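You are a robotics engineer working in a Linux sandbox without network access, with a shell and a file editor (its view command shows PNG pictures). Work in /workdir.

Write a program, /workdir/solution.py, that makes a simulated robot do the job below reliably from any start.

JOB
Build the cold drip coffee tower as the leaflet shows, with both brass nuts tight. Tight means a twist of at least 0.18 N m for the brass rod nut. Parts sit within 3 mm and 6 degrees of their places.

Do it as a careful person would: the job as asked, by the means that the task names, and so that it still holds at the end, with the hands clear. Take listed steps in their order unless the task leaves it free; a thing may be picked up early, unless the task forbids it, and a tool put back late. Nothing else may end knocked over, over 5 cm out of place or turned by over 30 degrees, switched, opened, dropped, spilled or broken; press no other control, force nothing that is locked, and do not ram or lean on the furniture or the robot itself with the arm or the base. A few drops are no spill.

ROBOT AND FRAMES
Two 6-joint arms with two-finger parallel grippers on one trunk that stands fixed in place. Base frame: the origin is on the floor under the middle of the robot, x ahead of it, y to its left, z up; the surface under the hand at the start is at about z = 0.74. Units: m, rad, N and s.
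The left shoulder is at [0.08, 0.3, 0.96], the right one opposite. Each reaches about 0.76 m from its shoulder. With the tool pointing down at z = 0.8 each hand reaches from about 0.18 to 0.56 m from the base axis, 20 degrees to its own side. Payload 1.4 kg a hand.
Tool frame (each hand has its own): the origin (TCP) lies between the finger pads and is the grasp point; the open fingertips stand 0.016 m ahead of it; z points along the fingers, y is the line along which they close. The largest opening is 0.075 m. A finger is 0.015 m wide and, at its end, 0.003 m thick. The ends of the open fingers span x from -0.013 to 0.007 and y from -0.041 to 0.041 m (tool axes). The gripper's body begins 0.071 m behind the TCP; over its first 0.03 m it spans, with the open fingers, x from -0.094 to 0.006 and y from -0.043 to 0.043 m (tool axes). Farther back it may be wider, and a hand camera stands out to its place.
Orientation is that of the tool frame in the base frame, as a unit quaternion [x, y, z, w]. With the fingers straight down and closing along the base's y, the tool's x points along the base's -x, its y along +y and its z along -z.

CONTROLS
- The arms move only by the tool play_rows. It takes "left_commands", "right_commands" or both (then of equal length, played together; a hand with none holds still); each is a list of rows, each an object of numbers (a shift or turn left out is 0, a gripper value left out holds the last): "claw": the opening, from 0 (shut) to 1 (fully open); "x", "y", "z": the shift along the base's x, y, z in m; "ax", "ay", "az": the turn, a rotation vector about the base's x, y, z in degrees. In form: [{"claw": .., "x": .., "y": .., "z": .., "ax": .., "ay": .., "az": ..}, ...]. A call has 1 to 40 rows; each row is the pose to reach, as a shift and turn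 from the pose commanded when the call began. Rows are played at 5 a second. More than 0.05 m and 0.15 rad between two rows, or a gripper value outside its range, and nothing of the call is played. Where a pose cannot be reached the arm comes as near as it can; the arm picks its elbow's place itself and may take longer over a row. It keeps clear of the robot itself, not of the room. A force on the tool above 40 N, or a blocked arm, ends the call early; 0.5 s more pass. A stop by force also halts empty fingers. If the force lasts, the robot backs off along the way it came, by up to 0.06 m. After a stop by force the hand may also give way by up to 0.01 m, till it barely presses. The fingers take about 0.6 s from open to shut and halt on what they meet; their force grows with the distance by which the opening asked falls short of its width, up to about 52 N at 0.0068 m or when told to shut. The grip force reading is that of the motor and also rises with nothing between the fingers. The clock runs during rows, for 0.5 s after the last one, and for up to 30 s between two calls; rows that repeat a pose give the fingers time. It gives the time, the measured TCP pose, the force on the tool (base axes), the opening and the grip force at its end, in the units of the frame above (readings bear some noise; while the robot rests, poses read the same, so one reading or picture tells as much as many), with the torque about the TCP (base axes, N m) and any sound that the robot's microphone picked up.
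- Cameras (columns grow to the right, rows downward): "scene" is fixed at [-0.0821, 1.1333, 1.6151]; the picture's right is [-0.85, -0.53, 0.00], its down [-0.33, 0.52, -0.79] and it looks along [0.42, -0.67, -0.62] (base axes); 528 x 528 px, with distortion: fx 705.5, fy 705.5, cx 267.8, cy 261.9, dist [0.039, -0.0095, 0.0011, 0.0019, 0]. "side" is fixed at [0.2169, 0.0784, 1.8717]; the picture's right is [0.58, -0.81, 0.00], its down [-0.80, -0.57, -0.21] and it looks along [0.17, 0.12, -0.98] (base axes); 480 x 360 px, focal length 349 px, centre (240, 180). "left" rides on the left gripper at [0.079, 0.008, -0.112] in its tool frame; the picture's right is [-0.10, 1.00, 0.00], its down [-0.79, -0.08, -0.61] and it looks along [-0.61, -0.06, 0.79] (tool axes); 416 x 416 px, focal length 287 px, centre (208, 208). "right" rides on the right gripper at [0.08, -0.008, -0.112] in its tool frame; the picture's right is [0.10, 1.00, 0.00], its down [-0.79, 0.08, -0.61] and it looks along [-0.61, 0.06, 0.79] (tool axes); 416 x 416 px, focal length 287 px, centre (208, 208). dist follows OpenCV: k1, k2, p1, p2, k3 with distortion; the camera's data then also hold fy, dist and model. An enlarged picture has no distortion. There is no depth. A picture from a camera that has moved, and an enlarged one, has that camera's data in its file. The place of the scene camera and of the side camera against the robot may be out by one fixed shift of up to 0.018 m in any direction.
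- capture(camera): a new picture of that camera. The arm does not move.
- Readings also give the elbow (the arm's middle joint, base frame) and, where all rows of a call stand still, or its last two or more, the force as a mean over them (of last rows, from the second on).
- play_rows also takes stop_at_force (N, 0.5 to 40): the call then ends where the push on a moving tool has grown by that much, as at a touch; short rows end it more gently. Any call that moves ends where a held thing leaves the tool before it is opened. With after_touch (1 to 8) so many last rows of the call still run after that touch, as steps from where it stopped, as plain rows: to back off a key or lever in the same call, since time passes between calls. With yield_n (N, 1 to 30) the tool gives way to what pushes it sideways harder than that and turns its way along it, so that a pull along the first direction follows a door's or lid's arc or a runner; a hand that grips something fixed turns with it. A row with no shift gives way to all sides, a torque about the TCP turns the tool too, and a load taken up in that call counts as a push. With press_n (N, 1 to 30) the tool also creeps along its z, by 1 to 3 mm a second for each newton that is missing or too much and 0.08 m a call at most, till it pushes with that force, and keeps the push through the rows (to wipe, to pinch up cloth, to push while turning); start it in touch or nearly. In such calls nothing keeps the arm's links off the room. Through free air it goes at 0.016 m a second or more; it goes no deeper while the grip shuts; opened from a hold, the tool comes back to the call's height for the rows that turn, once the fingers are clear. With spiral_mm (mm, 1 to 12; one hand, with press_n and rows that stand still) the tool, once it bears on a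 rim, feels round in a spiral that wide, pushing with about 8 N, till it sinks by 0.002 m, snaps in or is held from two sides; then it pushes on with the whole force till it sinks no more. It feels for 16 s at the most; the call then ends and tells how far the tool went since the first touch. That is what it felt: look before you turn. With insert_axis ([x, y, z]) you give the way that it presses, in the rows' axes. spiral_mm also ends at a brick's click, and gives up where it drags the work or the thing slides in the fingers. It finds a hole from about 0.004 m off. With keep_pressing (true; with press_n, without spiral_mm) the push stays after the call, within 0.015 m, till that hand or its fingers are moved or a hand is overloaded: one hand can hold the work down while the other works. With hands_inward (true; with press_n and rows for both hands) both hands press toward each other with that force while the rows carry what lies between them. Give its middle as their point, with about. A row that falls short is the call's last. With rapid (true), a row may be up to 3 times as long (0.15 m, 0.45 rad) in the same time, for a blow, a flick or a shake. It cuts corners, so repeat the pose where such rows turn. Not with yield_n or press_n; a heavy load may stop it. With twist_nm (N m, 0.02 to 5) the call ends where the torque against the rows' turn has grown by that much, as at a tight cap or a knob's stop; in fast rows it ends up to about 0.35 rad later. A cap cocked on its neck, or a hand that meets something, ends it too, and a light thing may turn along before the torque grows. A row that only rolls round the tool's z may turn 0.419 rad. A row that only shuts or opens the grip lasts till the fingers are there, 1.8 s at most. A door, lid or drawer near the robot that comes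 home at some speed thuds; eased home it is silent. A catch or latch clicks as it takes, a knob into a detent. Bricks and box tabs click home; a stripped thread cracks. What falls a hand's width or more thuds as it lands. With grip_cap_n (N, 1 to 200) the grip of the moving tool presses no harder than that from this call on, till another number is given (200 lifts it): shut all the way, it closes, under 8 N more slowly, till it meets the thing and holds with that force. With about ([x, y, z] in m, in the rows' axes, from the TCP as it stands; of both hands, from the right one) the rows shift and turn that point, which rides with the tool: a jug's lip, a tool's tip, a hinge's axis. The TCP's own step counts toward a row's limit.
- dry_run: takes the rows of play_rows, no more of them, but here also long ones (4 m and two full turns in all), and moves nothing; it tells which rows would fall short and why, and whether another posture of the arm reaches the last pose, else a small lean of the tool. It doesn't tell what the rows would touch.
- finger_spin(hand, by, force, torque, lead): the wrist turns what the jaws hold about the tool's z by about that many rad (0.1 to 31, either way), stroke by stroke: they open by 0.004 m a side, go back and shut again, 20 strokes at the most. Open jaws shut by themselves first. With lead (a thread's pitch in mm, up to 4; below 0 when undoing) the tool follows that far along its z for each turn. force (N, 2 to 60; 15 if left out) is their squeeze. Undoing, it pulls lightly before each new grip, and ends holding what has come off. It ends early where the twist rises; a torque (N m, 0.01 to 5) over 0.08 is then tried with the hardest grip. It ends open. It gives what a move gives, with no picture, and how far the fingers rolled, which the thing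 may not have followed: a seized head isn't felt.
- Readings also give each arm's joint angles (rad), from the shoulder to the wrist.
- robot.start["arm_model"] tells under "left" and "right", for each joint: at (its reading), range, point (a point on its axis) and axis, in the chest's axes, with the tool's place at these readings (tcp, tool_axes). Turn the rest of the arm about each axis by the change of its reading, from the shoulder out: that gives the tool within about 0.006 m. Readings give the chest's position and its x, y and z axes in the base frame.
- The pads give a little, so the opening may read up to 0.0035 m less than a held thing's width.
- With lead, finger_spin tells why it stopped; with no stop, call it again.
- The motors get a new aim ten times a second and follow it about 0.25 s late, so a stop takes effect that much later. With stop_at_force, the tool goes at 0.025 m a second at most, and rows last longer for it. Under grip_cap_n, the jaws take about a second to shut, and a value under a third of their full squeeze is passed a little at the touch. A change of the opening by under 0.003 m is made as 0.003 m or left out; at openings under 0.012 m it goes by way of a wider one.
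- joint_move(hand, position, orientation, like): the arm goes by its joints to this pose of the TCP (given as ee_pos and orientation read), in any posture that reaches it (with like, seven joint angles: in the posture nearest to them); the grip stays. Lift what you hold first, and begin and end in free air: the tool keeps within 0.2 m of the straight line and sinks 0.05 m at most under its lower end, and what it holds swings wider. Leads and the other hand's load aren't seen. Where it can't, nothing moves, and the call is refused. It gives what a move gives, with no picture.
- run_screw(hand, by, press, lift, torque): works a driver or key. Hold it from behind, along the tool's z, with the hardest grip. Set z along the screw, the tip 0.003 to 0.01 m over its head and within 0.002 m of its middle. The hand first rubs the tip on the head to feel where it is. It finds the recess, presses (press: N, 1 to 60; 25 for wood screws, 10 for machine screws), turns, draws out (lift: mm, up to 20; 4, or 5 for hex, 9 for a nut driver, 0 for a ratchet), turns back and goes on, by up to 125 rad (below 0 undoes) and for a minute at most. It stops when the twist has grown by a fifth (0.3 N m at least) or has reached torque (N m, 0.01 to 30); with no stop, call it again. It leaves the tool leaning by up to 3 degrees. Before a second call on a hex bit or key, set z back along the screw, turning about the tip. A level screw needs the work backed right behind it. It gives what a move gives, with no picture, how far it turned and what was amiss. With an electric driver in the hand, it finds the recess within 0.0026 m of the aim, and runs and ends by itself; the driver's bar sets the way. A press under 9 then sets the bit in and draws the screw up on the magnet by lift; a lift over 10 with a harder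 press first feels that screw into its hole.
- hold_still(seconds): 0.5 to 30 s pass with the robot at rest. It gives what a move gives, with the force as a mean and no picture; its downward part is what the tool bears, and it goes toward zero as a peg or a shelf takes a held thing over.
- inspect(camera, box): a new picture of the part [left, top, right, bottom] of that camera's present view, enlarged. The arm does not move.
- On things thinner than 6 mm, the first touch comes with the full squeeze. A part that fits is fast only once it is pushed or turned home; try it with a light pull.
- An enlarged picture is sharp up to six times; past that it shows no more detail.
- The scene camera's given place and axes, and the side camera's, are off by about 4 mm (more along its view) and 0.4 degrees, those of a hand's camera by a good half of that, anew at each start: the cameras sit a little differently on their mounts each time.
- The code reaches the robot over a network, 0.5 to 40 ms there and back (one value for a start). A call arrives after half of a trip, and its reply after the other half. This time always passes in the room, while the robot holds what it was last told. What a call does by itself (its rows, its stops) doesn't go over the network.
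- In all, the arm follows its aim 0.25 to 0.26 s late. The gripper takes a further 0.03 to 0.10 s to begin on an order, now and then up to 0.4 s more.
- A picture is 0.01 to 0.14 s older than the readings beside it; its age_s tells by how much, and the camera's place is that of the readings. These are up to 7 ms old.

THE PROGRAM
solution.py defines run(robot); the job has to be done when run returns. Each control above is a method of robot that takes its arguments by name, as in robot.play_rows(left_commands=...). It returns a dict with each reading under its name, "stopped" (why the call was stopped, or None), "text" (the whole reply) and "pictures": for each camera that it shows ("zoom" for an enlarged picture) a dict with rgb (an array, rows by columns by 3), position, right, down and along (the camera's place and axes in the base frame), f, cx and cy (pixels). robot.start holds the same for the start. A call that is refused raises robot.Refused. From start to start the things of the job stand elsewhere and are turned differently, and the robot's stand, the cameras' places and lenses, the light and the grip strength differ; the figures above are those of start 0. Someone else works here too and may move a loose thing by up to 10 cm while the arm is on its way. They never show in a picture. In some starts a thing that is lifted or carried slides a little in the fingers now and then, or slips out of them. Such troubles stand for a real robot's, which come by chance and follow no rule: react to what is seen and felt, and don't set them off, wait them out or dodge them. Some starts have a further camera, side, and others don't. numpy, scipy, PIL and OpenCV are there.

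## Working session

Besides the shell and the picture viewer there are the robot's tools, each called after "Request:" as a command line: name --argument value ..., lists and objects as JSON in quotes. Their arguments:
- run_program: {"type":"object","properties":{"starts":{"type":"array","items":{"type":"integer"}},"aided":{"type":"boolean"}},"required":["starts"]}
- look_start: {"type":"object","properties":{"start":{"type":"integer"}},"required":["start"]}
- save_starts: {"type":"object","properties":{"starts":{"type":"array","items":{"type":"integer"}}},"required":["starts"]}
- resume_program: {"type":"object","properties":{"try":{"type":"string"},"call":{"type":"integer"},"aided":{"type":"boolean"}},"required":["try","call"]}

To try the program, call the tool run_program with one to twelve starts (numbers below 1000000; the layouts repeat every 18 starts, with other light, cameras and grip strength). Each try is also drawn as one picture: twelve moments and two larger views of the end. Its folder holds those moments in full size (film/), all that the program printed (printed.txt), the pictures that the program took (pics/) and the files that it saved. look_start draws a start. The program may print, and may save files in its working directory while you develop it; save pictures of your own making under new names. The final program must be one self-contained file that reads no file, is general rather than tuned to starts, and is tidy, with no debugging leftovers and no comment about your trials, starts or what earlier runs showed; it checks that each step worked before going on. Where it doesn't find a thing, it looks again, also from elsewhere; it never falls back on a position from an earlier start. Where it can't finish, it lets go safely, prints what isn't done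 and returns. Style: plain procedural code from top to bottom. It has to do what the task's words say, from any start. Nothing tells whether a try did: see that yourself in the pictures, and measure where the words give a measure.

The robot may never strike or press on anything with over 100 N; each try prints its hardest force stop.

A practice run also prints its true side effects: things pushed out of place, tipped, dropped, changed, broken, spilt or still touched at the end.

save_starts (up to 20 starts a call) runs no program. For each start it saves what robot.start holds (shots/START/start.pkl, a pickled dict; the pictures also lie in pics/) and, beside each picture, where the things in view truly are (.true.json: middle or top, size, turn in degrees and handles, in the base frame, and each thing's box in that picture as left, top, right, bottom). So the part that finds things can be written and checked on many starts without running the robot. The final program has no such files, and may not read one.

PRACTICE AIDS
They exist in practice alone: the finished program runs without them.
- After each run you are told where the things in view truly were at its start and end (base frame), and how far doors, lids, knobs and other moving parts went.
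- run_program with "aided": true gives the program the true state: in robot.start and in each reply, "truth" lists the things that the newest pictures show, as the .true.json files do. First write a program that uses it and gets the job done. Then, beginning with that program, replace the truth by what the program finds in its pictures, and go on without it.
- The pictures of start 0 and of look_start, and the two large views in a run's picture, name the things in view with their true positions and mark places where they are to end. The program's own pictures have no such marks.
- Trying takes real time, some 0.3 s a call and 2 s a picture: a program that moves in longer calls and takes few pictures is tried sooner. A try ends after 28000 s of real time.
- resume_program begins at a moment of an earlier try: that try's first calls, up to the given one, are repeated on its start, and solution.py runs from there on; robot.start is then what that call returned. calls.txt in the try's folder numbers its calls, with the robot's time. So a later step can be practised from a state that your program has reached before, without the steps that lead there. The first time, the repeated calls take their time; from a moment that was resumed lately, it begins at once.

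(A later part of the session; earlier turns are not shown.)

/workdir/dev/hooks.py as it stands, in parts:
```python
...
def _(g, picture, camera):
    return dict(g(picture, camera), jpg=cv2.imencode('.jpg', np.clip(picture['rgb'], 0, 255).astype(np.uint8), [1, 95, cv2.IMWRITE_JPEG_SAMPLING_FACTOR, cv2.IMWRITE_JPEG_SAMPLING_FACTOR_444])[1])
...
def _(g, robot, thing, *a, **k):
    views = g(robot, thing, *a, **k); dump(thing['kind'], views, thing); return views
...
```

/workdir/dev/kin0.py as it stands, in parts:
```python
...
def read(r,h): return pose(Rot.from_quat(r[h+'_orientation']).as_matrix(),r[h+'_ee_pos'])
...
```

```bash
cd /workdir && cat dev/hooks.py && cat dev/x_twist.py && cat tools/build.sh
```

```text
# ================================================================ DEV HOOKS
import pickle, time, os, traceback, copy
np.set_printoptions(precision=1, suppress=True, linewidth=200)
DEV = dict(calls=0, t=0.0, n=0, truth=[], log=[], moves=[], step=-1, t0=time.time(), last=None)
def log(*a):
    DEV['log'].append('%4d %5.0f ' % (DEV['calls'], DEV['t']) + ' '.join(str(x) for x in a))
class Spy:
    def __init__(s, r): s.r = r; s.start = r.start; s.Refused = r.Refused
    def __getattr__(s, name):
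        def call(**kw):
            if DEV['calls'] > DEV.get('limit', 1e9): log('ABORT'); raise SystemExit
            rep = getattr(s.r, name)(**kw); DEV['calls'] += 1; DEV['t'] = rep.get('t', DEV['t']); DEV['truth'] = rep.get('truth') or DEV['truth']
            if 'left_ee_pos' in rep: DEV['last'] = rep
            if rep.get('stopped'): log('STOPPED', rep['stopped'])
            for k in rep:
                if 'sound' in k or 'hear' in k: log('SOUND', rep[k])
            for line in rep.get('text', '').splitlines():
                if any(w in line.lower() for w in ('sound', 'hear', 'thud', 'crack', 'short', 'click')) and 'spindle' not in line: log('TEXT', line[:200])
            return rep
        return call
def hook(name):
    def deco(f):
        g = globals()[name]
        globals()[name] = lambda *a, **k: f(g, *a, **k)
    return deco
def overlay(views, tag, size=520):
    ims = []
    for view in views:
        k = size / view['rgb'].shape[0]
        I = cv2.resize(np.clip(view['rgb'], 0, 255).astype(np.uint8), None, fx=k, fy=k)
        for t in THINGS:
            if in_sight(view, t):
                for p in project(view, outline(view, t, surroundings())[0]):
                    if abs(p).max() < 5000: cv2.circle(I, tuple((((p + .5) * k - .5) * 16).round().astype(int)), 8, (255, 0, 255), -1, cv2.LINE_AA, 4)
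        c = cv2.resize(view['clear'], I.shape[1::-1], interpolation=0); I[cv2.morphologyEx(c, cv2.MORPH_GRADIENT, np.ones((2, 2))) > 0] = (255, 255, 0)
        ims.append(I)
    if ims: cv2.imwrite('o%04d_%s.jpg' % (DEV['calls'], tag), np.hstack(ims)[:, :, ::-1])
def rel(T):
    L = inverse(the('base')['T']) @ T
    return '%s lean %s yaw %.1f' % (L[:3, 3] / MM, L[:2, 2] / DEG, yaw_of(L) / DEG)
def slim(v): return {k: x for k, x in v.items() if k not in ('rgb', 'maps')} | dict(T=v['T'].copy(), clear=np.packbits(v['clear']))
@hook('make_view')
def _(g, picture, camera):
    return dict(g(picture, camera), jpg=cv2.imencode('.jpg', np.clip(picture['rgb'], 0, 255).astype(np.uint8), [1, 95, cv2.IMWRITE_JPEG_SAMPLING_FACTOR, cv2.IMWRITE_JPEG_SAMPLING_FACTOR_444])[1])
def dump(tag, views, thing=None):
    pickle.dump(dict(views=[slim(v) for v in views], things=THINGS, thing=thing, tint=TABLE_TINT, arms=ARMS, truth=DEV['truth']), open('v%04d_%s.pkl' % (DEV['calls'], tag), 'wb'))
@hook('watch')
def _(g, robot, thing, *a, **k):
    views = g(robot, thing, *a, **k); dump(thing['kind'], views, thing); return views
@hook('refit')
def _(g, views, thing, *a, **k):
    T0 = thing['T'].copy(); V0 = [v['T'].copy() for v in views]; r = g(views, thing, *a, **k); p = middle_of(thing)
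    log(' refit', thing['kind'], r, rel(thing['T']), 'moved', twist_between(T0, thing['T']) / [MM, MM, MM, DEG, DEG, DEG],
        *['%s %.2f/%.1f %s' % (v['camera'][:2], *support([v], thing, surroundings(), 1.2), (apply(v['T'] @ inverse(T), p) - p) / MM) for v, T in zip(views, V0)])
    overlay(views, thing['kind']); return r
@hook('poise')
def _(g, robot, hand, mark, goal, *a, **k):
    n = DEV['calls']; r = g(robot, hand, mark, goal, *a, **k)
    log(' poise', r, DEV['calls'] - n, -course(hand, mark, goal)[1] / [MM, MM, MM, DEG, DEG, DEG], 'h %.1f' % (((tool_now(hand) @ mark)[2, 3] - goal[2, 3]) / MM), 'el %.2f' % links_now(hand)[2]); return r
@hook('stroke')
def _(g, robot, hand, centre, tool, angle, longest, twists):
    n = len(twists); r = g(robot, hand, centre, tool, angle, longest, twists)
    log(' stroke', round(r[0] / DEG), round(r[1], 2), [round(100 * x) for x in twists[n:]], DEV['last'][hand + '_torque'][2], ARMS[hand]['opening']); return r
@hook('dip')
def _(g, robot, hand, point, z, *a):
    n = DEV['calls']; q = links_now(hand); r = g(robot, hand, point, z, *a)
    log(' dip', r, DEV['calls'] - n, '%.1f' % ((apply(tool_now(hand), point)[2] - z) / MM), 'dq', ((links_now(hand) - q) * 1e3).round().astype(int), 'lag', ((ARMS[hand]['aim'] - ARMS[hand]['gears']) * 1e3).round().astype(int)); return r
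@hook('follow')
def _(g, robot, hand, path, opening=None, free=True):
    q0 = links_now(hand); d0 = ARMS[hand]['friction'] * usual_drag(path[-1]); l0 = ARMS[hand]['aim'] - ARMS[hand]['gears']; r = g(robot, hand, path, opening, free)
    DEV['moves'].append(dict(call=DEV['calls'], hand=hand, q0=q0, path=np.array(path), q1=links_now(hand), drag=d0, lag0=l0, lag=ARMS[hand]['aim'] - ARMS[hand]['gears'], free=free, rest=ARMS[hand]['rest'], wrench=DEV['last'][hand + '_force'] + DEV['last'][hand + '_torque'])); return r
@hook('lower')
def _(g, robot, hand, goal, *a):
    n = DEV['calls']; part = ARMS[hand]['held']; r = g(robot, hand, goal, *a)
    log(' lower', r, DEV['calls'] - n, twist_between(goal, part['T']) / [MM, MM, MM, DEG, DEG, DEG], 'F', DEV['last'][hand + '_force']); return r
@hook('press')
def _(g, robot, hand, seat, *gate):
    n = DEV['calls']; T = tool_now(hand); real = play; q = ARMS[hand]['gears']
    def spy(*a, **k):
        r = real(*a, **k); log('  push', twist_between(T, tool_now(hand))[:3] / MM, 'dq', ((ARMS[hand]['gears'] - q) * 1e3).round().astype(int), 'lag', ((ARMS[hand]['aim'] - ARMS[hand]['gears']) * 1e3).round().astype(int), DEV['last'][hand + '_force']); return r
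    globals()['play'] = spy; r = g(robot, hand, seat, *gate); globals()['play'] = real
    log('PRESS', not r[1], DEV['calls'] - n, twist_between(T, tool_now(hand)) / [MM, MM, MM, DEG, DEG, DEG]); return r
@hook('seated')
def _(g, robot, hand, part, *a):
    r = g(robot, hand, part, *a); c = middle_of(part)
    for t in sorted(DEV['truth'], key=lambda t: np.linalg.norm(t['centre'] - c))[:1]: log(' TRUTH', t['name'], t['centre'], t['foot_top_z'], t['tilt'], t['yaw'])
    return r
@hook('set_opening')
def _(g, robot, hand, *a):
    r = g(robot, hand, *a); log(' opening', a, ARMS[hand]['opening'], DEV['last'][hand + '_grasp_force']); return r
@hook('plan_move')
def _(g, part, place):
    t = time.time(); r = g(part, place)
    log('plan', part['kind'], part['T'][:3, 3] / MM, r and (r[0], 'tilt %.0f' % (180 - lean_of(part['T'] @ r[1]) / DEG), 'seat' in r[2]), '%.1fs' % (time.time() - t)); return r
@hook('plan_righting')
def _(g, part):
    t = time.time(); r = g(part)
    log('plan', part['kind'], part['T'][:3, 3] / MM, r and (r[0], 'tilt %.0f' % (180 - lean_of(part['T'] @ r[1]) / DEG), False), 'RIGHT', part['T'][:3, 2], r and round(lean_of(r[2]['T']) / DEG), '%.1fs' % (time.time() - t)); return r
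@hook('find_again')
def _(g, views, part, *a):
    dump('find', views, part); r = g(views, part, *a); log(' found', r, middle_of(part) / MM, part['T'][:3, 2], '%.2f' % support(views, part, surroundings())[0]); return r
@hook('take_view')
def _(g, *a):
    DEV['recent'] = DEV.get('recent', [])[-1:] + [g(*a)]; return DEV['recent'][-1]
@hook('check_way_up')
def _(g, robot, part):
    g(robot, part); dump('wayup', DEV['recent'], part); log('WAYUP', part['T'][2, 2]); c = middle_of(part)
    for t in sorted(DEV['truth'], key=lambda t: np.linalg.norm(t['centre'] - c))[:1]: log(' TRUTH', t['name'], t['centre'], t['foot_top_z'], t['tilt'], t['yaw'])
@hook('off_centre')
def _(g, robot, part):
    n = len(DEV['log']); r = g(robot, part); sides = DEV['log'][-1].split()[4]; del DEV['log'][n:]
    T = {t['name'].split()[-1]: t['centre'][:2] for t in DEV['truth']}
    log(' OFF', part['kind'], sides, r[:2] / MM, 'true', T.get(part['kind']), T.get('mat'), 'lag', [round(1e3 * (a['aim'] - a['gears'])[4]) for a in ARMS.values()]); return r
@hook('nudge')
def _(g, robot, part, hand, side, start, step):
    log('NUDGE', part['kind'], hand, round(np.arctan2(side[1], side[0]) / DEG), start, '%.4f' % step[4]); g(robot, part, hand, side, start, step)
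@hook('recentre')
def _(g, robot, part):
    DEV['limit'] = DEV['calls'] + 500; return g(robot, part)
@hook('plan_strokes')
def _(g, nut):
    r = g(nut); log('strokes', r and (r[0], 'tilt %.0f' % (180 - lean_of(r[1]) / DEG), round(r[2] / DEG))); return r
for _name in ('tighten', 'start_thread', 'set_down', 'bring_observer', 'pick', 'put', 'seated', 'search_for', 'find_again', 'travel', 'line_up', 'look_at', 'plan_placing', 'find_tower', 'draw_nearer', 'notice_moves', 'withdraw'):
    @hook(_name)
    def _(g, *a, _name=_name, **k):
        r = g(*a, **k)
        if _name == 'line_up':
            if r is None: log(_name, False)
        elif _name == 'plan_placing':
            if r[0] is None or r[1]: log(_name, r[0] is not None, r[1])
        elif _name == 'notice_moves':
            if r: log('MOVED')
        elif not r or _name not in ('travel', 'line_up', 'look_at', 'withdraw'): log(_name, bool(r))
        return r
@hook('take_stock')
def _(g, views):
    log('stock before', missing_kinds(), *['%s %.2f' % (t['kind'][:4], support(views, t, surroundings(), 1.2)[0]) for t in THINGS], 'real %.0f' % (time.time() - DEV['t0']))
    g(views); log('stock after', missing_kinds()); DEV['views'] = views
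def checkpoint():
    pickle.dump((ARMS, THINGS, TABLE_TINT, FIXED_CAMERAS, HAND_LENSES, DEV['step'], DEV['calls']), open('state%02d.pkl' % (DEV['step'] + 1), 'wb'))
    open('log.txt', 'w').write('\n'.join(DEV['log']) + '\n')
@hook('survey')
def _(g, robot):
    if RESUME:
        a, t, c, f, h, DEV['skip'], DEV['calls'] = pickle.loads(RESUME)
        ARMS.update(a); THINGS[:] = t; TABLE_TINT.update(c); FIXED_CAMERAS.update(f); HAND_LENSES.update(h); return True
    r = g(robot); dump('survey', DEV.pop('views'))
    for hand in HANDS: log('cal', hand, ARMS[hand]['calibration'] * SPREAD * 1e3)
    log('base', *[(t['T'][:2, 3] / MM, round(yaw_of(t['T']) / DEG, 1)) for t in THINGS if t['kind'] in ('base', 'leaflet')], list(FIXED_CAMERAS))
    checkpoint(); return r
@hook('clear_the_site')
def _(g, robot):
    if DEV.get('skip', -1) < 0: g(robot)
@hook('do_step')
def _(g, robot, *a):
    DEV['step'] += 1
    if DEV['step'] <= DEV.get('skip', -1): return True
    if DEV['step'] >= STOP: raise SystemExit
    DEV['limit'] = DEV['calls'] + 900 * (time.time() - DEV['t0'] < 8000)
    log('==== STEP', DEV['step'], a, 'real %.0f' % (time.time() - DEV['t0'])); r = g(robot, *a); checkpoint(); return r
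@hook('run')
def _(g, robot):
    try: g(Spy(robot))
    except SystemExit: pass
    except Exception: log(traceback.format_exc()); print(traceback.format_exc()[-150:])
    import resource; log('end real %.0f cpu %.0f mem %.0f' % (time.time() - DEV['t0'], time.process_time(), resource.getrusage(0).ru_maxrss / 1e3)); print('step', DEV['step'], DEV['log'][-1])
    open('log.txt', 'w').write('\n'.join(DEV['log']) + '\n'); pickle.dump(DEV['moves'], open('moves.pkl', 'wb'))
@hook('press')
def _(g, robot, hand, *a):
    r = g(robot, hand, *a); robot.capture(camera='scene')
    T = {t['name'].split()[-1]: t for t in DEV['truth']}
    if 'valve' in T and 'flask' in T: log('TWIST', 'valve', T['valve']['yaw'], T['valve']['foot_top_z'], T['valve']['tilt'], 'flask', T['flask']['yaw'], T['flask']['foot_top_z'], T['flask']['tilt'], 'rel', (T['valve']['yaw'] - T['flask']['yaw'] + 11.25) % 22.5 - 11.25)
    return r
#!/bin/bash
# build.sh final | build.sh dev [stop step] [state.pkl] [extra hook file]
cd /workdir; cat src/*.py > solution.py
if [ "$1" != final ]; then
  cat dev/hooks.py >> solution.py
  echo "STOP = ${2:-99}" >> solution.py
  python3 -c "import sys,base64;f='$3';print('import base64\nRESUME =', 'base64.b64decode(%r)'%base64.b64encode(open(f,'rb').read()) if f not in ('','-') else None)" >> solution.py
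  [ -n "$4" ] && cat $4 >> solution.py
fi
python3 -c "import solution" && wc -l solution.py
```

```bash
cd /workdir && cat src/80_steps*
```

```text
# ---------------------------------------------------------------- taking and placing

# Under a harder push (N), the wrist would give way.
MOST_PRESS = 21


def holding(hand):
    """Tells whether the hand still has its part; if not, that part counts as lost."""
    arm = ARMS[hand]
    if arm["held"] and arm["opening"] < 0.35 * GRIPS[arm["held"]["kind"]][1] * MM:
        arm["held"].update(lost=True, fallen=True)
        arm["held"] = None
    return arm["held"] is not None


def reach_for(robot, hand, part, grasp):
    """Brings the hand down to a pose on a part, guided by its camera. Tells whether it got there,
    and by how much the hand truly stands off its reckoned place."""
    kind, expected, pad = part["kind"], part["T"], pose(np.eye(3), PAD)
    views = watch(robot, part, middle_of(part), 0.16)
    moved = notice_moves(views, expected[:3, 3])
    for height in (SHAPES[kind]["height"] - (GRIPS[kind][0] - 8) * MM, 0.0):
        # The second, grazing view may show no more than half of a glossy part's outline.
        if not refit(views, part, on_table(part, 5)) and (height or support(views, part, surroundings())[0] < 0.4):
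            part["lost"] = True
        error = arm_error(views, hand, middle_of(part))
        target = shifted(part["T"] @ grasp, -error)
        if part.get("lost") or moved or np.linalg.norm(twist_between(expected, part["T"]) * [1, 1, 1, 0, 0, 0.1]) > 0.01:
            return False, error
        if height:
            glide(robot, hand, shifted(target, UP * height))
            # A lying vessel would be seen end-on, without its band.
            if is_vessel(part) and shows_yaw(part):
                break
            views = [take_view(robot, hand)]
    if not poise(robot, hand, pad, target @ pad, 5 * MM, 1.1 * MM):
        return False, error
    dip(robot, hand, PAD, apply(target, PAD)[2])
    return apply(tool_now(hand), PAD)[2] < apply(target, PAD)[2] + 3 * MM, error


def take_hold(robot, hand, part, grasp, stretch=None):
    """Closes the hand on a part, if need be after stretching beyond the grasp as far as the arm goes.
    Tells whether the hand then holds it; if not, the hand is drawn up again."""
    arm, kind = ARMS[hand], part["kind"]
    over = shifted(part["T"] @ grasp, UP * hover_height(kind))
    if not travel(robot, hand, solve_joints(hand, over), taking_opening(kind, part["T"])):
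        return False
    there, error = reach_for(robot, hand, part, grasp)
    if there and stretch is not None:
        tool = tool_now(hand)
        glide(robot, hand, shifted(tool, stretch), 0.5 * MM, free=False)
        for _ in range(3):
            dip(robot, hand, PAD, apply(tool, PAD)[2])
    if there:
        set_opening(robot, hand, 0, GRIPS[kind][2])
        arm["held"], arm["grip"] = part, inverse(tool_now(hand)) @ shifted(part["T"], -error)
        arm["grip"][1, 3] = 0
    if not holding(hand):
        draw_up(robot, hand, (over - tool_now(hand))[2, 3])
    return holding(hand)


def draw_up(robot, hand, height):
    glide(robot, hand, shifted(tool_now(hand), UP * height), 0.01, free=False)


def pick(robot, hand, part, grasp, stretch=None):
    """Takes a part up. Tells whether the hand then holds it."""
    if take_hold(robot, hand, part, grasp, stretch):
        draw_up(robot, hand, hover_height(part["kind"]))
    return holding(hand)


def sight_load(robot, hand, centre, slide=0.2):
    """Measures how the held part lies against the things round centre. Tells from how many sides it was seen."""
    arm = ARMS[hand]
    part = arm["held"]
    sides = examine(robot, part, centre, slide)[1]
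    if sides:
        arm["grip"] = inverse(tool_now(hand)) @ part["T"]
    part["T"] = tool_now(hand) @ arm["grip"]
    return sides


def bring_observer(robot, hand, centre, attempt):
    """Has the idle hand's camera look at centre from the working hand's side."""
    sight = centre - lens_now(hand)["T"][:3, 3]
    aside, elevation = ((75, 25), (45, 20), (110, 35))[attempt % 3]
    look_at(robot, OTHER[hand], centre, np.arctan2(sight[1], sight[0]) + SIDE[hand] * aside * DEG, elevation * DEG)


def plan_placing(hand, place):
    """The easiest of the turns that the held part may have at its place, and how far over that it is let go."""
    part = ARMS[hand]["held"]
    turns = np.array([upright(0, 0, 0, yaw) for yaw in ((0, np.pi) if part["kind"] == "yoke" else HEADINGS)])
    tools = pose_of(place) @ turns @ inverse(ARMS[hand]["grip"])
    for highest in (place["drop"], min(2 * place["drop"], place["drop"] + 3 * MM)):
        costs, drops = strain(hand, tools, highest, place["over"] + 0.015, narrow_opening(part["kind"]), without(THINGS, part))
        costs = over_stroke(costs + slope_cost(tools), place["turn"])
        level, index = np.unravel_index(costs.argmin(), costs.shape)
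        if np.isfinite(costs.min()):
            return turns[index], drops[level]
    return None, 0.0


def line_up(robot, hand, place, turned, attempt):
    """Brings the held part just over the mouth of its fit, till it is seen to be on course.
    Later attempts aim a little aside. Returns the part's goal, or None."""
    arm = ARMS[hand]
    part = arm["held"]
    aside = 1.2 * MM * (attempt > 1) * turn(UP * 2.4 * attempt)[0]
    above = shifted(pose_of(place) @ turned, UP * (place["over"] + 0.02)) @ inverse(arm["grip"])
    if not (travel(robot, hand, solve_joints(hand, above)) and holding(hand)):
        return None
    centre = pose_of(place)[:3, 3] + UP * place["over"]
    vantages = [0, 1, 2] if "seat" in place else []
    if vantages and not can_see(OTHER[hand], part):
        bring_observer(robot, hand, centre, vantages.pop(0))
    for look in range(7):
        sides = sight_load(robot, hand, centre, 1.0 if attempt and not look else 0.2)
        while sides < 2 and vantages:
            bring_observer(robot, hand, centre, vantages.pop(0))
            sides = sight_load(robot, hand, centre)
        goal = shifted(pose_of(place) @ turned, aside)
        over = shifted(goal, UP * place["over"])
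        miss = course(hand, arm["grip"], over)[1]
        if not (holding(hand) and (sides or "seat" not in place)) or np.linalg.norm(miss * [1, 1, 0, 0.1, 0.1, 0.1]) > 0.035:
            break
        miss *= [1, 1, 0, 0.012, 0.012, 0.06 * (part["kind"] == "yoke")]
        if look and np.linalg.norm(miss) < place["leeway"] * (0.9 + look / 8):
            return goal if place["gate"] in (0, place["over"]) or poise_at_mouth(robot, hand, goal, place["gate"]) else None
        if not (poise(robot, hand, arm["grip"], over, 7 * MM, place["leeway"] / 2) and holding(hand)):
            break
    return None


def poise_at_mouth(robot, hand, goal, gate):
    """Brings the held part just over a fit deep in a vessel. A plug leans inward by as much as the press will tip it outward."""
    if not holding(hand):
        return False
    swing = jacobian(frames_at(hand, links_now(hand)), goal[:3, 3])[:, 1]
    mouth = twisted(goal, np.r_[UP, swing[3:] / swing[2] * (ARMS[hand]["held"]["kind"] == "valve")] * gate)
    return poise(robot, hand, ARMS[hand]["grip"], mouth, 6 * MM, 0.5 * MM) and holding(hand)


def press(robot, hand, goal, inside, limit):
    """Pushes the held plug toward its goal by the shoulder alone, harder bit by bit: up to the limit, or once it is nearer
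    than inside, till some newtons more sink it no deeper. The shoulder's lag tells the force; the other motors take up
    their share of it, so that the plug stays upright. Returns the last force, and whether the plug still binds."""
    arm = ARMS[hand]
    plug, before, trim, mark = arm["held"], arm["gears"], np.zeros(6), inside
    lead, down = push_levers(hand) / STIFFNESS, usual_drag(before)[0] * SHOULDER
    for _ in range(30):
        force = max(0.0, (arm["aim"] - arm["gears"] - down)[1] / lead[1])
        height = (plug["T"] - goal)[2, 3] + force * FLEX
        if height < mark:
            mark, limit = height - MM, min(force + 5.5, MOST_PRESS)
        if force > limit:
            break
        trim[3:] = np.clip(trim + before - arm["gears"], -0.03, 0.03)[3:]
        aim = np.where(SHOULDER, arm["gears"] + down + 2 * lead, before + trim + 1.3 * lead) + force * lead
        if not (play(robot, hand, [aim] * 3) and holding(hand)):
            break
    return force, holding(hand) and height > inside


def plug_in(robot, hand, goal, place, inside=7 * MM):
    """Pushes the held plug home, and eases off. One that binds is first twisted under a light push; it is
    never lifted, as the vessel would come along. Tells whether the hand still holds it."""
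    arm = ARMS[hand]
    plug = arm["held"]
    dip(robot, hand, arm["grip"][:3, 3], goal[2, 3] + place["gate"] - MM, 1.5 * MM)
    if not holding(hand):
        return False
    force, binds = press(robot, hand, goal, inside, 4)
    centre, tool, angles = middle_of(plug), tool_now(hand), np.r_[0:5, 3.5:0:-1] * -place["turn"] / 4
    for start, end in zip(angles, angles[1:]):
        if binds:
            swivel(robot, hand, centre, tool, start, end, push=5)
        if not (binds and holding(hand)):
            break
        force, binds = press(robot, hand, goal, inside, MOST_PRESS if end == angles[-1] else 4)
    lever, up = push_levers(hand), usual_drag(arm["gears"])[1] * SHOULDER
    play(robot, hand, [arm["gears"] + 0.9 * up + left * lever / STIFFNESS - SHOULDER * (force - left) * FLEX / lever[1]
                       for left in np.linspace(force, 0, 8)])
    return holding(hand)


def lower(robot, hand, goal, gate, drop, firmness):
    """Lowers the held part through the mouth of its fit, to the height drop over its goal.
    Tells whether it is there, or at least so deep in its fit that it can't miss its seat."""
    arm = ARMS[hand]
    part, grip = arm["held"], arm["grip"]
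    foot, floor = grip[:3, 3], goal[2, 3] + drop
    if gate - drop > 7 * MM and not dip(robot, hand, foot, goal[2, 3] + gate - 7 * MM, 2.5 * MM, firmness):
        return False
    if part["kind"] in ("long", "short"):
        # In a light grip, a spindle follows its rod instead of binding on it.
        set_opening(robot, hand, 0, 12)
    forget_friction(hand)
    stalls = 0
    while part["T"][2, 3] > floor + 12 * MM and stalls < 3 and holding(hand):
        z = max(part["T"][2, 3] - 0.03, floor + 5 * MM)
        glide(robot, hand, shifted(goal, UP * (z - goal[2, 3])) @ inverse(grip), 0.006, free=False)
        stalls += int((part["T"][2, 3] - z) / (7 * MM))
    if part["T"][2, 3] < floor + 15 * MM:
        dip(robot, hand, foot, floor, MM, firmness)
    return holding(hand) and part["T"][2, 3] < floor + np.clip(0.4 * (gate - drop), 2.5 * MM, 0.025)


def ease_off(robot, hand, opening):
    """Takes the strain out of the arm, and opens the hand."""
    play(robot, hand, [ARMS[hand]["gears"]])
    set_opening(robot, hand, opening)


def withdraw(robot, hand, place):
    """Draws the held part up out of its fit, with no more than a light pull. Tells whether it came free."""
    part, tool, seat, gain = ARMS[hand]["held"], tool_now(hand), pose_of(place)[:3, 3], np.inf
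    near = np.linalg.norm(part["T"][:2, 3] - seat[:2]) < 0.02
    while near and gain > 5 * MM and part["T"][2, 3] < seat[2] + place["over"] + 8 * MM and holding(hand):
        z = tool_now(hand)[2, 3]
        glide(robot, hand, shifted(tool, UP * (z + 0.015 - tool[2, 3])), 0.01, free=False)
        gain = tool_now(hand)[2, 3] - z
    return gain > 5 * MM or part["T"][2, 3] > seat[2] + place["gate"] + 5 * MM


def let_go(robot, hand, place, drop):
    """Leaves the held part in or over its place, and draws the hand up."""
    kind = ARMS[hand]["held"]["kind"]
    ARMS[hand]["held"] = None
    ease_off(robot, hand, narrow_opening(kind))
    lift = min(place["over"] - drop, TABLE + ROD_TOP + 0.03 - tool_now(hand)[2, 3])
    glide(robot, hand, shifted(tool_now(hand), UP * max(hover_height(kind), lift)), 0.012)


def put(robot, hand, place):
    """Sets the held part into a place and lets go. Tells whether it got that far."""
    part = ARMS[hand]["held"]
    withdraw(robot, hand, place)
    for attempt in range(4):
        turned, drop = plan_placing(hand, place) if holding(hand) else (None, 0.0)
        if turned is None:
            break
        goal = line_up(robot, hand, place, turned, attempt)
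        if part["kind"] == "valve" and "seat" in place:
            home = goal is not None and plug_in(robot, hand, goal, place)
        else:
            home = goal is not None and lower(robot, hand, goal, place["gate"], drop, 1 + attempt / 4)
            home = home and (not place["turn"] or start_thread(robot, hand, place))
        # A part that has caught in its fit is left there: a harder pull would lift the tower.
        if home or (holding(hand) and not withdraw(robot, hand, place)):
            part["lost"] = part["fallen"] = "seat" not in place and (drop > 5 * MM or lean_of(pose_of(place)) > 1)
            let_go(robot, hand, place, drop)
            return True
    return False


def stuck(part, place):
    """Whether a plug is so deep in its neck that a pull would lift the vessel with it."""
    return part["kind"] == "valve" and "seat" in place and np.linalg.norm((part["T"] - pose_of(place))[:3, 3]) < 14 * MM


def press_again(robot, hand, part, grasp, place):
    """Sets a stuck plug upright and pushes it once more. Tells whether the hand got hold of it."""
    if not take_hold(robot, hand, part, grasp):
        return False
    sight_load(robot, hand, middle_of(part))
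    goal = upright(*pose_of(place)[:3, 3], yaw_of(part["T"]))
    glide(robot, hand, shifted(goal, UP * (part["T"] - goal)[2, 3]) @ inverse(ARMS[hand]["grip"]), free=False)
    if holding(hand):
        plug_in(robot, hand, goal, place, (part["T"] - goal)[2, 3] / 2)
    if holding(hand):
        let_go(robot, hand, place, 0.0)
    return True


def set_down(robot, hand):
    """Leaves the held part on a free spot of the table, upright if the grasp allows it.
    Tells whether the hand is then empty."""
    part = ARMS[hand]["held"]
    for lean, drop in ((0.0, 4.5 * MM), (0.0, 0.02), (np.pi / 2, 0.02), (np.pi, 0.02)):
        for T in free_spots(part, [hand])[:30]:
            if holding(hand):
                put(robot, hand, table_place(resting(part["kind"], *T[:2, 3], yaw_of(T), lean), drop))
    return not holding(hand)


def lift_nearer(robot, hand, part):
    """Pinches a part as little short of its middle as need be, and stands it nearer. Tells whether there was a way to try."""
    kind, heading = part["kind"], bearing(hand, middle_of(part))
    height, width, _ = GRIPS[kind]
    for short in np.arange(4, 12 + width / 4, 2):
        stretch = turn(UP * heading)[:, 0] * short * MM
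        spot = part["T"][:3, 3] + UP * (height + 5) * MM - stretch
        tools = np.array([tool_pose(spot, heading, tilt * DEG) @ upright(*-PAD) for tilt in np.arange(30, 90, 0.5)])
        costs = strain(hand, tools, 0, hover_height(kind), wide_opening(kind), THINGS)[0][0]
        if costs.min() < 5:
            return not pick(robot, hand, part, inverse(part["T"]) @ tools[costs.argmin()], stretch) or set_down(robot, hand)
    return False


def drag_nearer(robot, hand, part):
    """Drags a flat part toward the robot, with shut fingers in its hole. Tells whether there was a way to try."""
    heading = bearing(hand, middle_of(part))
    inward = -turn(UP * heading)[:, 0]
    spot = part["T"][:3, 3] + UP * (SHAPES[part["kind"]]["height"] + 5 * MM) + inward * 4 * MM
    tools = np.array([tool_pose(spot, heading + aside * DEG, tilt) @ upright(0, 0, 0, roll * DEG) @ upright(*-PAD)
                      for tilt in TILTS[8:] for aside in (-12, 0, 12) for roll in range(-105, 106, 15)])
    pull = inward * np.clip(np.linalg.norm((part["T"] - ARMS[hand]["mount"])[:2, 3]) - 0.66, 0.03, 0.08)
    costs = sum(strain(hand, shifted(tools, pull * share), 0, 0.03, 0.0, without(THINGS, part))[0][0] for share in (0, 0.5, 1))
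    tool = tools[costs.argmin()]
    if np.isfinite(costs.min()) and travel(robot, hand, solve_joints(hand, shifted(tool, UP * 0.03)), 0.0):
        if reach_for(robot, hand, part, inverse(part["T"]) @ tool)[0]:
            way = np.array([shifted(tool_now(hand), pull * share) for share in np.linspace(0, 1, 16)])
            follow(robot, hand, solve_joints(hand, way) + SHOULDER * 0.03, free=False)
            part["T"], part["lost"] = shifted(part["T"], pull), True
        glide(robot, hand, shifted(tool_now(hand), UP * 0.04), 0.01, free=False)
    return np.isfinite(costs.min())


def draw_nearer(robot, part):
    """Fetches a part that stands too far off for a proper grasp. Tells whether there was a way to try."""
    distance, hand = min((np.linalg.norm((part["T"] - ARMS[h]["mount"])[:2, 3]), h) for h in HANDS)
    fetch = drag_nearer if part["kind"] in ("lid", "yoke") else lift_nearer
    return distance > 0.62 and park(robot, OTHER[hand], middle_of(part)[None]) and fetch(robot, hand, part)


def seated(robot, hand, part, place):
    """Looks at a part that a hand has let go, in doubt from other sides too. Tells whether it sits in its place.
    The first verdict is stricter than the job asks; after each new try at the part, it is less so."""
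    grace = part.get("grace", 0.0)
    for attempt in range(3):
        if attempt:
            bring_observer(robot, hand, middle_of(part), attempt)
        part["T"] = upright(*pose_of(place)[:3, 3], yaw_of(part["T"]))
        views, sides = examine(robot, part, middle_of(part), 0.6)
        ideal = dict(part, T=upright(*pose_of(place)[:3, 3], yaw_of(part["T"])))
        near = np.linalg.norm(middle_of(part) - middle_of(ideal)) < (2 + grace) * place["leeway"]
        shares = [support(views, thing, without(surroundings(), part))[0] for thing in (part, ideal)]
        if sides and ((near and lean_of(part["T"]) < (4 + grace) * DEG) or shares[1] > shares[0] - 0.08):
            part["lost"] = part["fallen"] = False
            return True
    part["lost"] = part["fallen"] = not sides
    part["grace"] = min(grace + 0.6, 1.5)
    return False
```

```bash
cd /workdir && python3 - <<'E'
s=open('dev/hooks.py').read()
s=s.replace("def _(g, robot, hand, path, opening=None, free=True):","def _(g, robot, hand, path, opening=None, free=True, push=0.0):").replace("r = g(robot, hand, path, opening, free)","r = g(robot, hand, path, opening, free, push)")
open('dev/hooks.py','w').write(s)
E
cat src/50_motion*; tools/build.sh dev 15 runs/035_start153/state14.pkl dev/x_twist.py
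```

```text
# ---------------------------------------------------------------- moving an arm

SHOULDER = np.eye(6)[1]
TOUCH_LAG = 0.022
# At rest, the leads are eased so far into the joints' friction that no jolt or light touch moves them.
REST = np.array([[-6, -14, 2, 4, -9, -8], [6, 14, 6, 6, 9, 8]]) * 1e-3


def take_readings(reply):
    for hand, arm in ARMS.items():
        motors = read_motors(reply, hand)
        arm["gears"] = motors - PLAY * np.clip((arm["aim"] - motors) / 0.012, -1, 1)
        arm["opening"], arm["reading"] = reply[hand + "_opening"], list(reply[hand + "_joint angles"])
        arm["torque"] = reply[hand + "_torque"]
        if arm["held"]:
            arm["held"]["T"] = tool_now(hand) @ arm["grip"]


def anchor_aim(robot, hand):
    """Rows count from the commanded pose; a joint move on the spot makes that pose known."""
    arm = ARMS[hand]
    tool = arm["given_mount"] @ chain(arm["aim"])[5]
    try:
        take_readings(robot.joint_move(hand=hand, position=tool[:3, 3].tolist(), like=arm["reading"],
                                       orientation=Rotation.from_matrix(tool[:3, :3]).as_quat().tolist()))
        arm["anchored"] = True
    except robot.Refused:
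        arm["anchored"] = False


def play(robot, hand, aims, opening=None, **options):
    """Plays the motors' aims as rows. Tells whether they all ran."""
    arm = ARMS[hand]
    steps = [arm["aim"]]
    for aim in np.clip(aims, JOINT_LOW - 0.01, JOINT_HIGH + 0.01):
        jump = twist_between(chain(steps[-1])[5], chain(aim)[5])
        count = int(max(np.linalg.norm(jump[:3]) / 0.046, np.linalg.norm(jump[3:]) / 0.128)) + 1
        steps += list(np.linspace(steps[-1], aim, count + 1)[1:])
    claw = {} if opening is None else {"claw": float(np.clip(opening / FULL_OPENING, 0, 1))}
    while len(steps) > 1:
        tools = chain(steps[:41])[:, 5]
        twists = np.array([twist_between(tools[0], tool) for tool in tools[1:]])
        twists = twists[np.maximum.accumulate(np.linalg.norm(twists[:, 3:], axis=1)) < 1.8] / [1, 1, 1, DEG, DEG, DEG]
        rows = [dict(zip(("x", "y", "z", "ax", "ay", "az"), twist), **claw) for twist in twists.tolist()]
        try:
            reply = robot.play_rows(**{hand + "_commands": rows}, **options)
        except robot.Refused:
            arm["anchored"] = False
            return False
        steps = steps[len(rows):]
        cut_short = reply["stopped"] or "short by" in reply["text"]
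        arm["aim"] = read_motors(reply, hand) if cut_short else steps[0]
        take_readings(reply)
        if cut_short:
            # A stop changes the commanded poses of both hands.
            arm["anchored"] = ARMS[OTHER[hand]]["anchored"] = False
            return False
    return True


def usual_drag(links):
    return DRAG + DRAG_PER_LEVER * abs(levers(links)[0])


def forget_friction(hand):
    ARMS[hand].update(friction=np.ones((2, 6)), rest=REST)


def push_levers(hand):
    """Each joint's torque for a newton of downward push by the tool."""
    return -jacobian(frames_at(hand, links_now(hand)), tool_now(hand)[:3, 3])[2]


def follow(robot, hand, path, opening=None, free=True, push=0.0):
    """Takes the links along a path, each motor's aim leading its joint by that joint's drag and its share of a downward push.
    In free air, the lag left at the end tells the friction anew, and a joint that crept gets another resting lead."""
    arm = ARMS[hand]
    anchor = links_now(hand)
    lead = np.clip(arm["aim"] - arm["gears"], *arm["rest"])
    zero = arm["gears"] - anchor + offsets(hand, anchor) + push * push_levers(hand) / STIFFNESS
    way, aims = np.zeros(6), []
    for links in path:
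        moves = np.abs(links - anchor) > 0.0008
        way = np.where(moves, np.sign(links - anchor), way)
        anchor = np.where(moves, links, anchor)
        lead = np.select([way > 0, way < 0], arm["friction"] * usual_drag(anchor), lead)
        aims.append(zero + anchor - offsets(hand, anchor) + lead)
    done = play(robot, hand, aims + [aims[-1], aims[-1], aims[-1] - lead + np.clip(lead, *arm["rest"])], opening)
    if done and free:
        friction = np.clip((aims[-1] - arm["gears"]) / usual_drag(anchor), 0.1, 2.0)
        arm["friction"] = np.where([way > 0, way < 0], friction, arm["friction"])
        crept = np.sign(np.trunc((links_now(hand) - anchor) / 0.002)) * (way == 0)
        arm["rest"] = np.clip(arm["rest"] - 0.006 * crept, REST - 0.018, REST + 0.006)
    return done


def eased(length):
    """Marks from 0 to length, at most 1 apart and closer at both ends."""
    count = int(length) + 4
    speeds = np.minimum(1, np.minimum(np.arange(1, count + 1) / 2.5, np.arange(count, 0, -1) ** 1.5 / 8))
    return np.cumsum(speeds) / speeds.sum() * length


def back_out(robot, hand):
    """Draws the tool out of a narrow spot, on the freest straight line between up and backward."""
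    tool = tool_now(hand)
    lines = np.array([[shifted(tool, (up * UP - (1 - up) * tool[:3, 2]) * length) for length in np.arange(1, 13) * 0.01]
                      for up in (1, 0.75, 0.5, 0.25, 0)])
    links = solve_joints(hand, lines)
    free = np.minimum(travel_clearance(hand, links, ARMS[hand]["opening"]), joint_room(hand, links).clip(0, 6 * MM))
    glide(robot, hand, lines[free.sum(1).argmax(), -1], 0.012)


def travel(robot, hand, goal, opening=None):
    """Goes to a posture by a way that keeps clear of everything, slowly where it is narrow.
    Tells whether it got there."""
    width = ARMS[hand]["opening"] if opening is None else opening
    if not ARMS[hand]["anchored"]:
        anchor_aim(robot, hand)
    if travel_clearance(hand, links_now(hand)[None], width)[0] < 5 * MM:
        back_out(robot, hand)
    corners = plan_path(hand, goal, width) if joint_room(hand, goal) > 0 else None
    if corners is None:
        return False
    path = joint_path(corners, 0.008)
    tools = frames_at(hand, path)[:, 5]
    steps = np.array([twist_between(a, b) for a, b in zip(tools, tools[1:])])
    pace = np.clip(travel_clearance(hand, path[1:], ARMS[hand]["opening"]) / 0.03, 0.3, 1)
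    rows = np.r_[0, np.cumsum((np.linalg.norm(steps.reshape(-1, 2, 3), axis=2) / [0.04, 0.115]).max(1) / pace)]
    forget_friction(hand)
    done = follow(robot, hand, np.column_stack([np.interp(eased(rows[-1]), rows, q) for q in path.T]), opening)
    return done and np.linalg.norm((tool_now(hand) - tools[-1])[:3, 3]) < 0.025


def glide(robot, hand, target, step=0.015, free=True):
    """Takes the tool along a straight line to a pose, or as far as the joints reach."""
    start = tool_now(hand)
    twist = twist_between(start, target)
    count = int(max(np.linalg.norm(twist[:3]) / step, np.linalg.norm(twist[3:]) / 0.08)) + 1
    path = solve_joints(hand, np.array([twisted(start, twist * (k + 1) / count) for k in range(count)]))
    reached = np.minimum.accumulate(joint_room(hand, path)) > min(0, joint_room(hand, links_now(hand))) - 0.02
    return reached[0] and follow(robot, hand, path[reached], free=free) and reached[-1]


def sunk(hand, links, point, z):
    """The posture in which the shoulder alone has brought a point on the tool to the height z."""
    for _ in range(2):
        frames = frames_at(hand, links)
        place = apply(frames[5], point)
        links = links + SHOULDER * (z - place[2]) / jacobian(frames, place)[2, 1]
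    return links


def course(hand, mark, goal):
    """The arm's frames after a dip to the goal's height, and by what twist a mark on the tool would miss the goal."""
    frames = frames_at(hand, sunk(hand, links_now(hand), mark[:3, 3], goal[2, 3]))
    return frames, twist_between(frames[5] @ mark, goal)


def poise(robot, hand, mark, goal, height, tolerance):
    """Brings a mark on the tool about so high over its goal that a dip would take it there.
    The last millimetres across are made by the wrist alone, which has the least friction."""
    point = mark[:3, 3]
    # On its way down, the tool tends to come to rest a little low.
    start = frames_at(hand, sunk(hand, solve_joints(hand, goal @ inverse(mark)), point, goal[2, 3] + height + 2 * MM))[5]
    weights = np.array([1, 1, 1, 0.02, 0.02, 0.06])
    for attempt in range(20):
        links = links_now(hand)
        frames, miss = course(hand, mark, goal)
        excess = apply(tool_now(hand), point)[2] - goal[2, 3] - height
        distance = np.linalg.norm(miss * [1, 1, 0, 0.25, 0.25, 0.1])
        if excess < -0.6 * height and distance < 0.02:
            done = follow(robot, hand, [sunk(hand, links, point, goal[2, 3] + height)])
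        elif excess > 6 * MM or distance > (5 + attempt / 3) * MM:
            done = glide(robot, hand, start, 0.008)
        else:
            J = jacobian(frames, apply(frames[5], point))[:, [1, 3, 4, 5]] * weights[:, None]
            step = np.linalg.solve(J.T @ J + 0.0005 * np.eye(4), J.T @ (miss * weights))
            if np.linalg.norm(J @ step) < tolerance * (1 + attempt / 12):
                return True
            step[np.linalg.norm(J * step, axis=0) < 0.5 * tolerance] = 0
            done = follow(robot, hand, [links + np.r_[0, 0, 0, step[1:]]])
        if not done:
            break
    return False


def dip(robot, hand, point, z, slack=0.8 * MM, firmness=1.0):
    """Sinks a point on the tool to the height z by the shoulder alone, while friction holds the
    other joints. It ends at a touch of a few newtons. Tells whether it got there."""
    arm = ARMS[hand]
    before, drag, touch = arm["gears"], usual_drag(arm["gears"])[0, 1], firmness * TOUCH_LAG
    for _ in range(8):
        lag = arm["aim"][1] - arm["gears"][1]
        touches = lag > drag + 0.8 * touch or (before - arm["gears"])[2:4].sum() > 0.01
        if touches or apply(tool_now(hand), point)[2] < z + slack:
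            break
        rest = (sunk(hand, links_now(hand), point, z) - links_now(hand))[1]
        first = max(lag, 0.7 * drag)
        leads = np.linspace(first, min(first + max(rest, 0.005), drag + touch), 2 + int(min(rest, 0.03) / 0.008))
        if not play(robot, hand, [arm["aim"] + SHOULDER * (lead - lag) for lead in (*leads, leads[-1])]):
            break
    return apply(tool_now(hand), point)[2] < z + slack


def set_opening(robot, hand, opening, force=200):
    return play(robot, hand, [ARMS[hand]["aim"]] * 2, opening, grip_cap_n=force)


2632 solution.py
```

Request:
resume_program --try "035_start153" --call 1121 --aided true

```text
start 153: the program ran to its end; ended at 2080 s after 141 calls; force stops 0; side effects: none; picture: runs/037_start153/film.png
truly, at the start (base frame, m): cork mat middle [0.268, 0.23, 0.744], turned 127.0 degrees; red banded beaker middle [0.558, -0.328, 0.772], turned 78.0 degrees; long wooden spindle middle [0.417, 0.332, 0.784], turned -72.0 degrees; short wooden spindle middle [0.531, 0.403, 0.771], turned 48.0 degrees; wooden yoke middle [0.411, 0.199, 0.745], turned -75.0 degrees; long wooden spindle middle [0.522, -0.175, 0.784], turned 39.0 degrees; short wooden spindle middle [0.344, -0.481, 0.771], turned 82.0 degrees; wooden yoke middle [0.399, -0.317, 0.745], turned 109.0 degrees; green banded grounds cup middle [0.271, 0.077, 0.768], turned -116.0 degrees; blue banded water flask middle [0.578, 0.334, 0.783], turned -2.0 degrees; steel stem sieve middle [0.525, -0.492, 0.761], turned 129.0 degrees; white drip spreader middle [0.271, -0.233, 0.747], turned -39.0 degrees; blue drip valve middle [0.578, -0.011, 0.792], turned 156.0 degrees; wooden flask lid middle [0.779, 0.215, 0.747], turned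 58.0 degrees; brass rod nut middle [0.37, -0.191, 0.748], turned 167.0 degrees; brass rod nut middle [0.583, -0.203, 0.748], turned -158.0 degrees
truly, at the end (base frame, m): cork mat middle [0.455, -0.039, 0.764], turned 71.0 degrees; red banded beaker middle [0.455, -0.039, 0.801], turned 82.0 degrees; long wooden spindle middle [0.455, 0.03, 0.804], turned -90.0 degrees; short wooden spindle middle [0.455, 0.03, 0.889], turned -147.0 degrees; wooden yoke middle [0.455, -0.04, 0.853], turned -90.0 degrees; long wooden spindle middle [0.454, -0.109, 0.804], turned 44.0 degrees; short wooden spindle middle [0.454, -0.11, 0.889], turned 135.0 degrees; wooden yoke middle [0.454, -0.04, 0.925], turned 90.0 degrees; green banded grounds cup middle [0.455, -0.041, 0.87], turned -126.0 degrees; blue banded water flask middle [0.454, -0.04, 0.957], turned -48.0 degrees; steel stem sieve middle [0.456, -0.041, 0.867], turned -177.0 degrees; white drip spreader middle [0.456, -0.041, 0.899], turned -7.0 degrees; blue drip valve middle [0.454, -0.039, 0.97], turned 141.0 degrees; wooden flask lid middle [0.779, 0.215, 0.747], turned 58.0 degrees; brass rod nut middle [0.455, 0.031, 0.938], turned -160.0 degrees; brass rod nut middle [0.455, -0.109, 0.938], turned -134.0 degrees
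step 15 1262  2080 end real 325 cpu 23 mem 158
```

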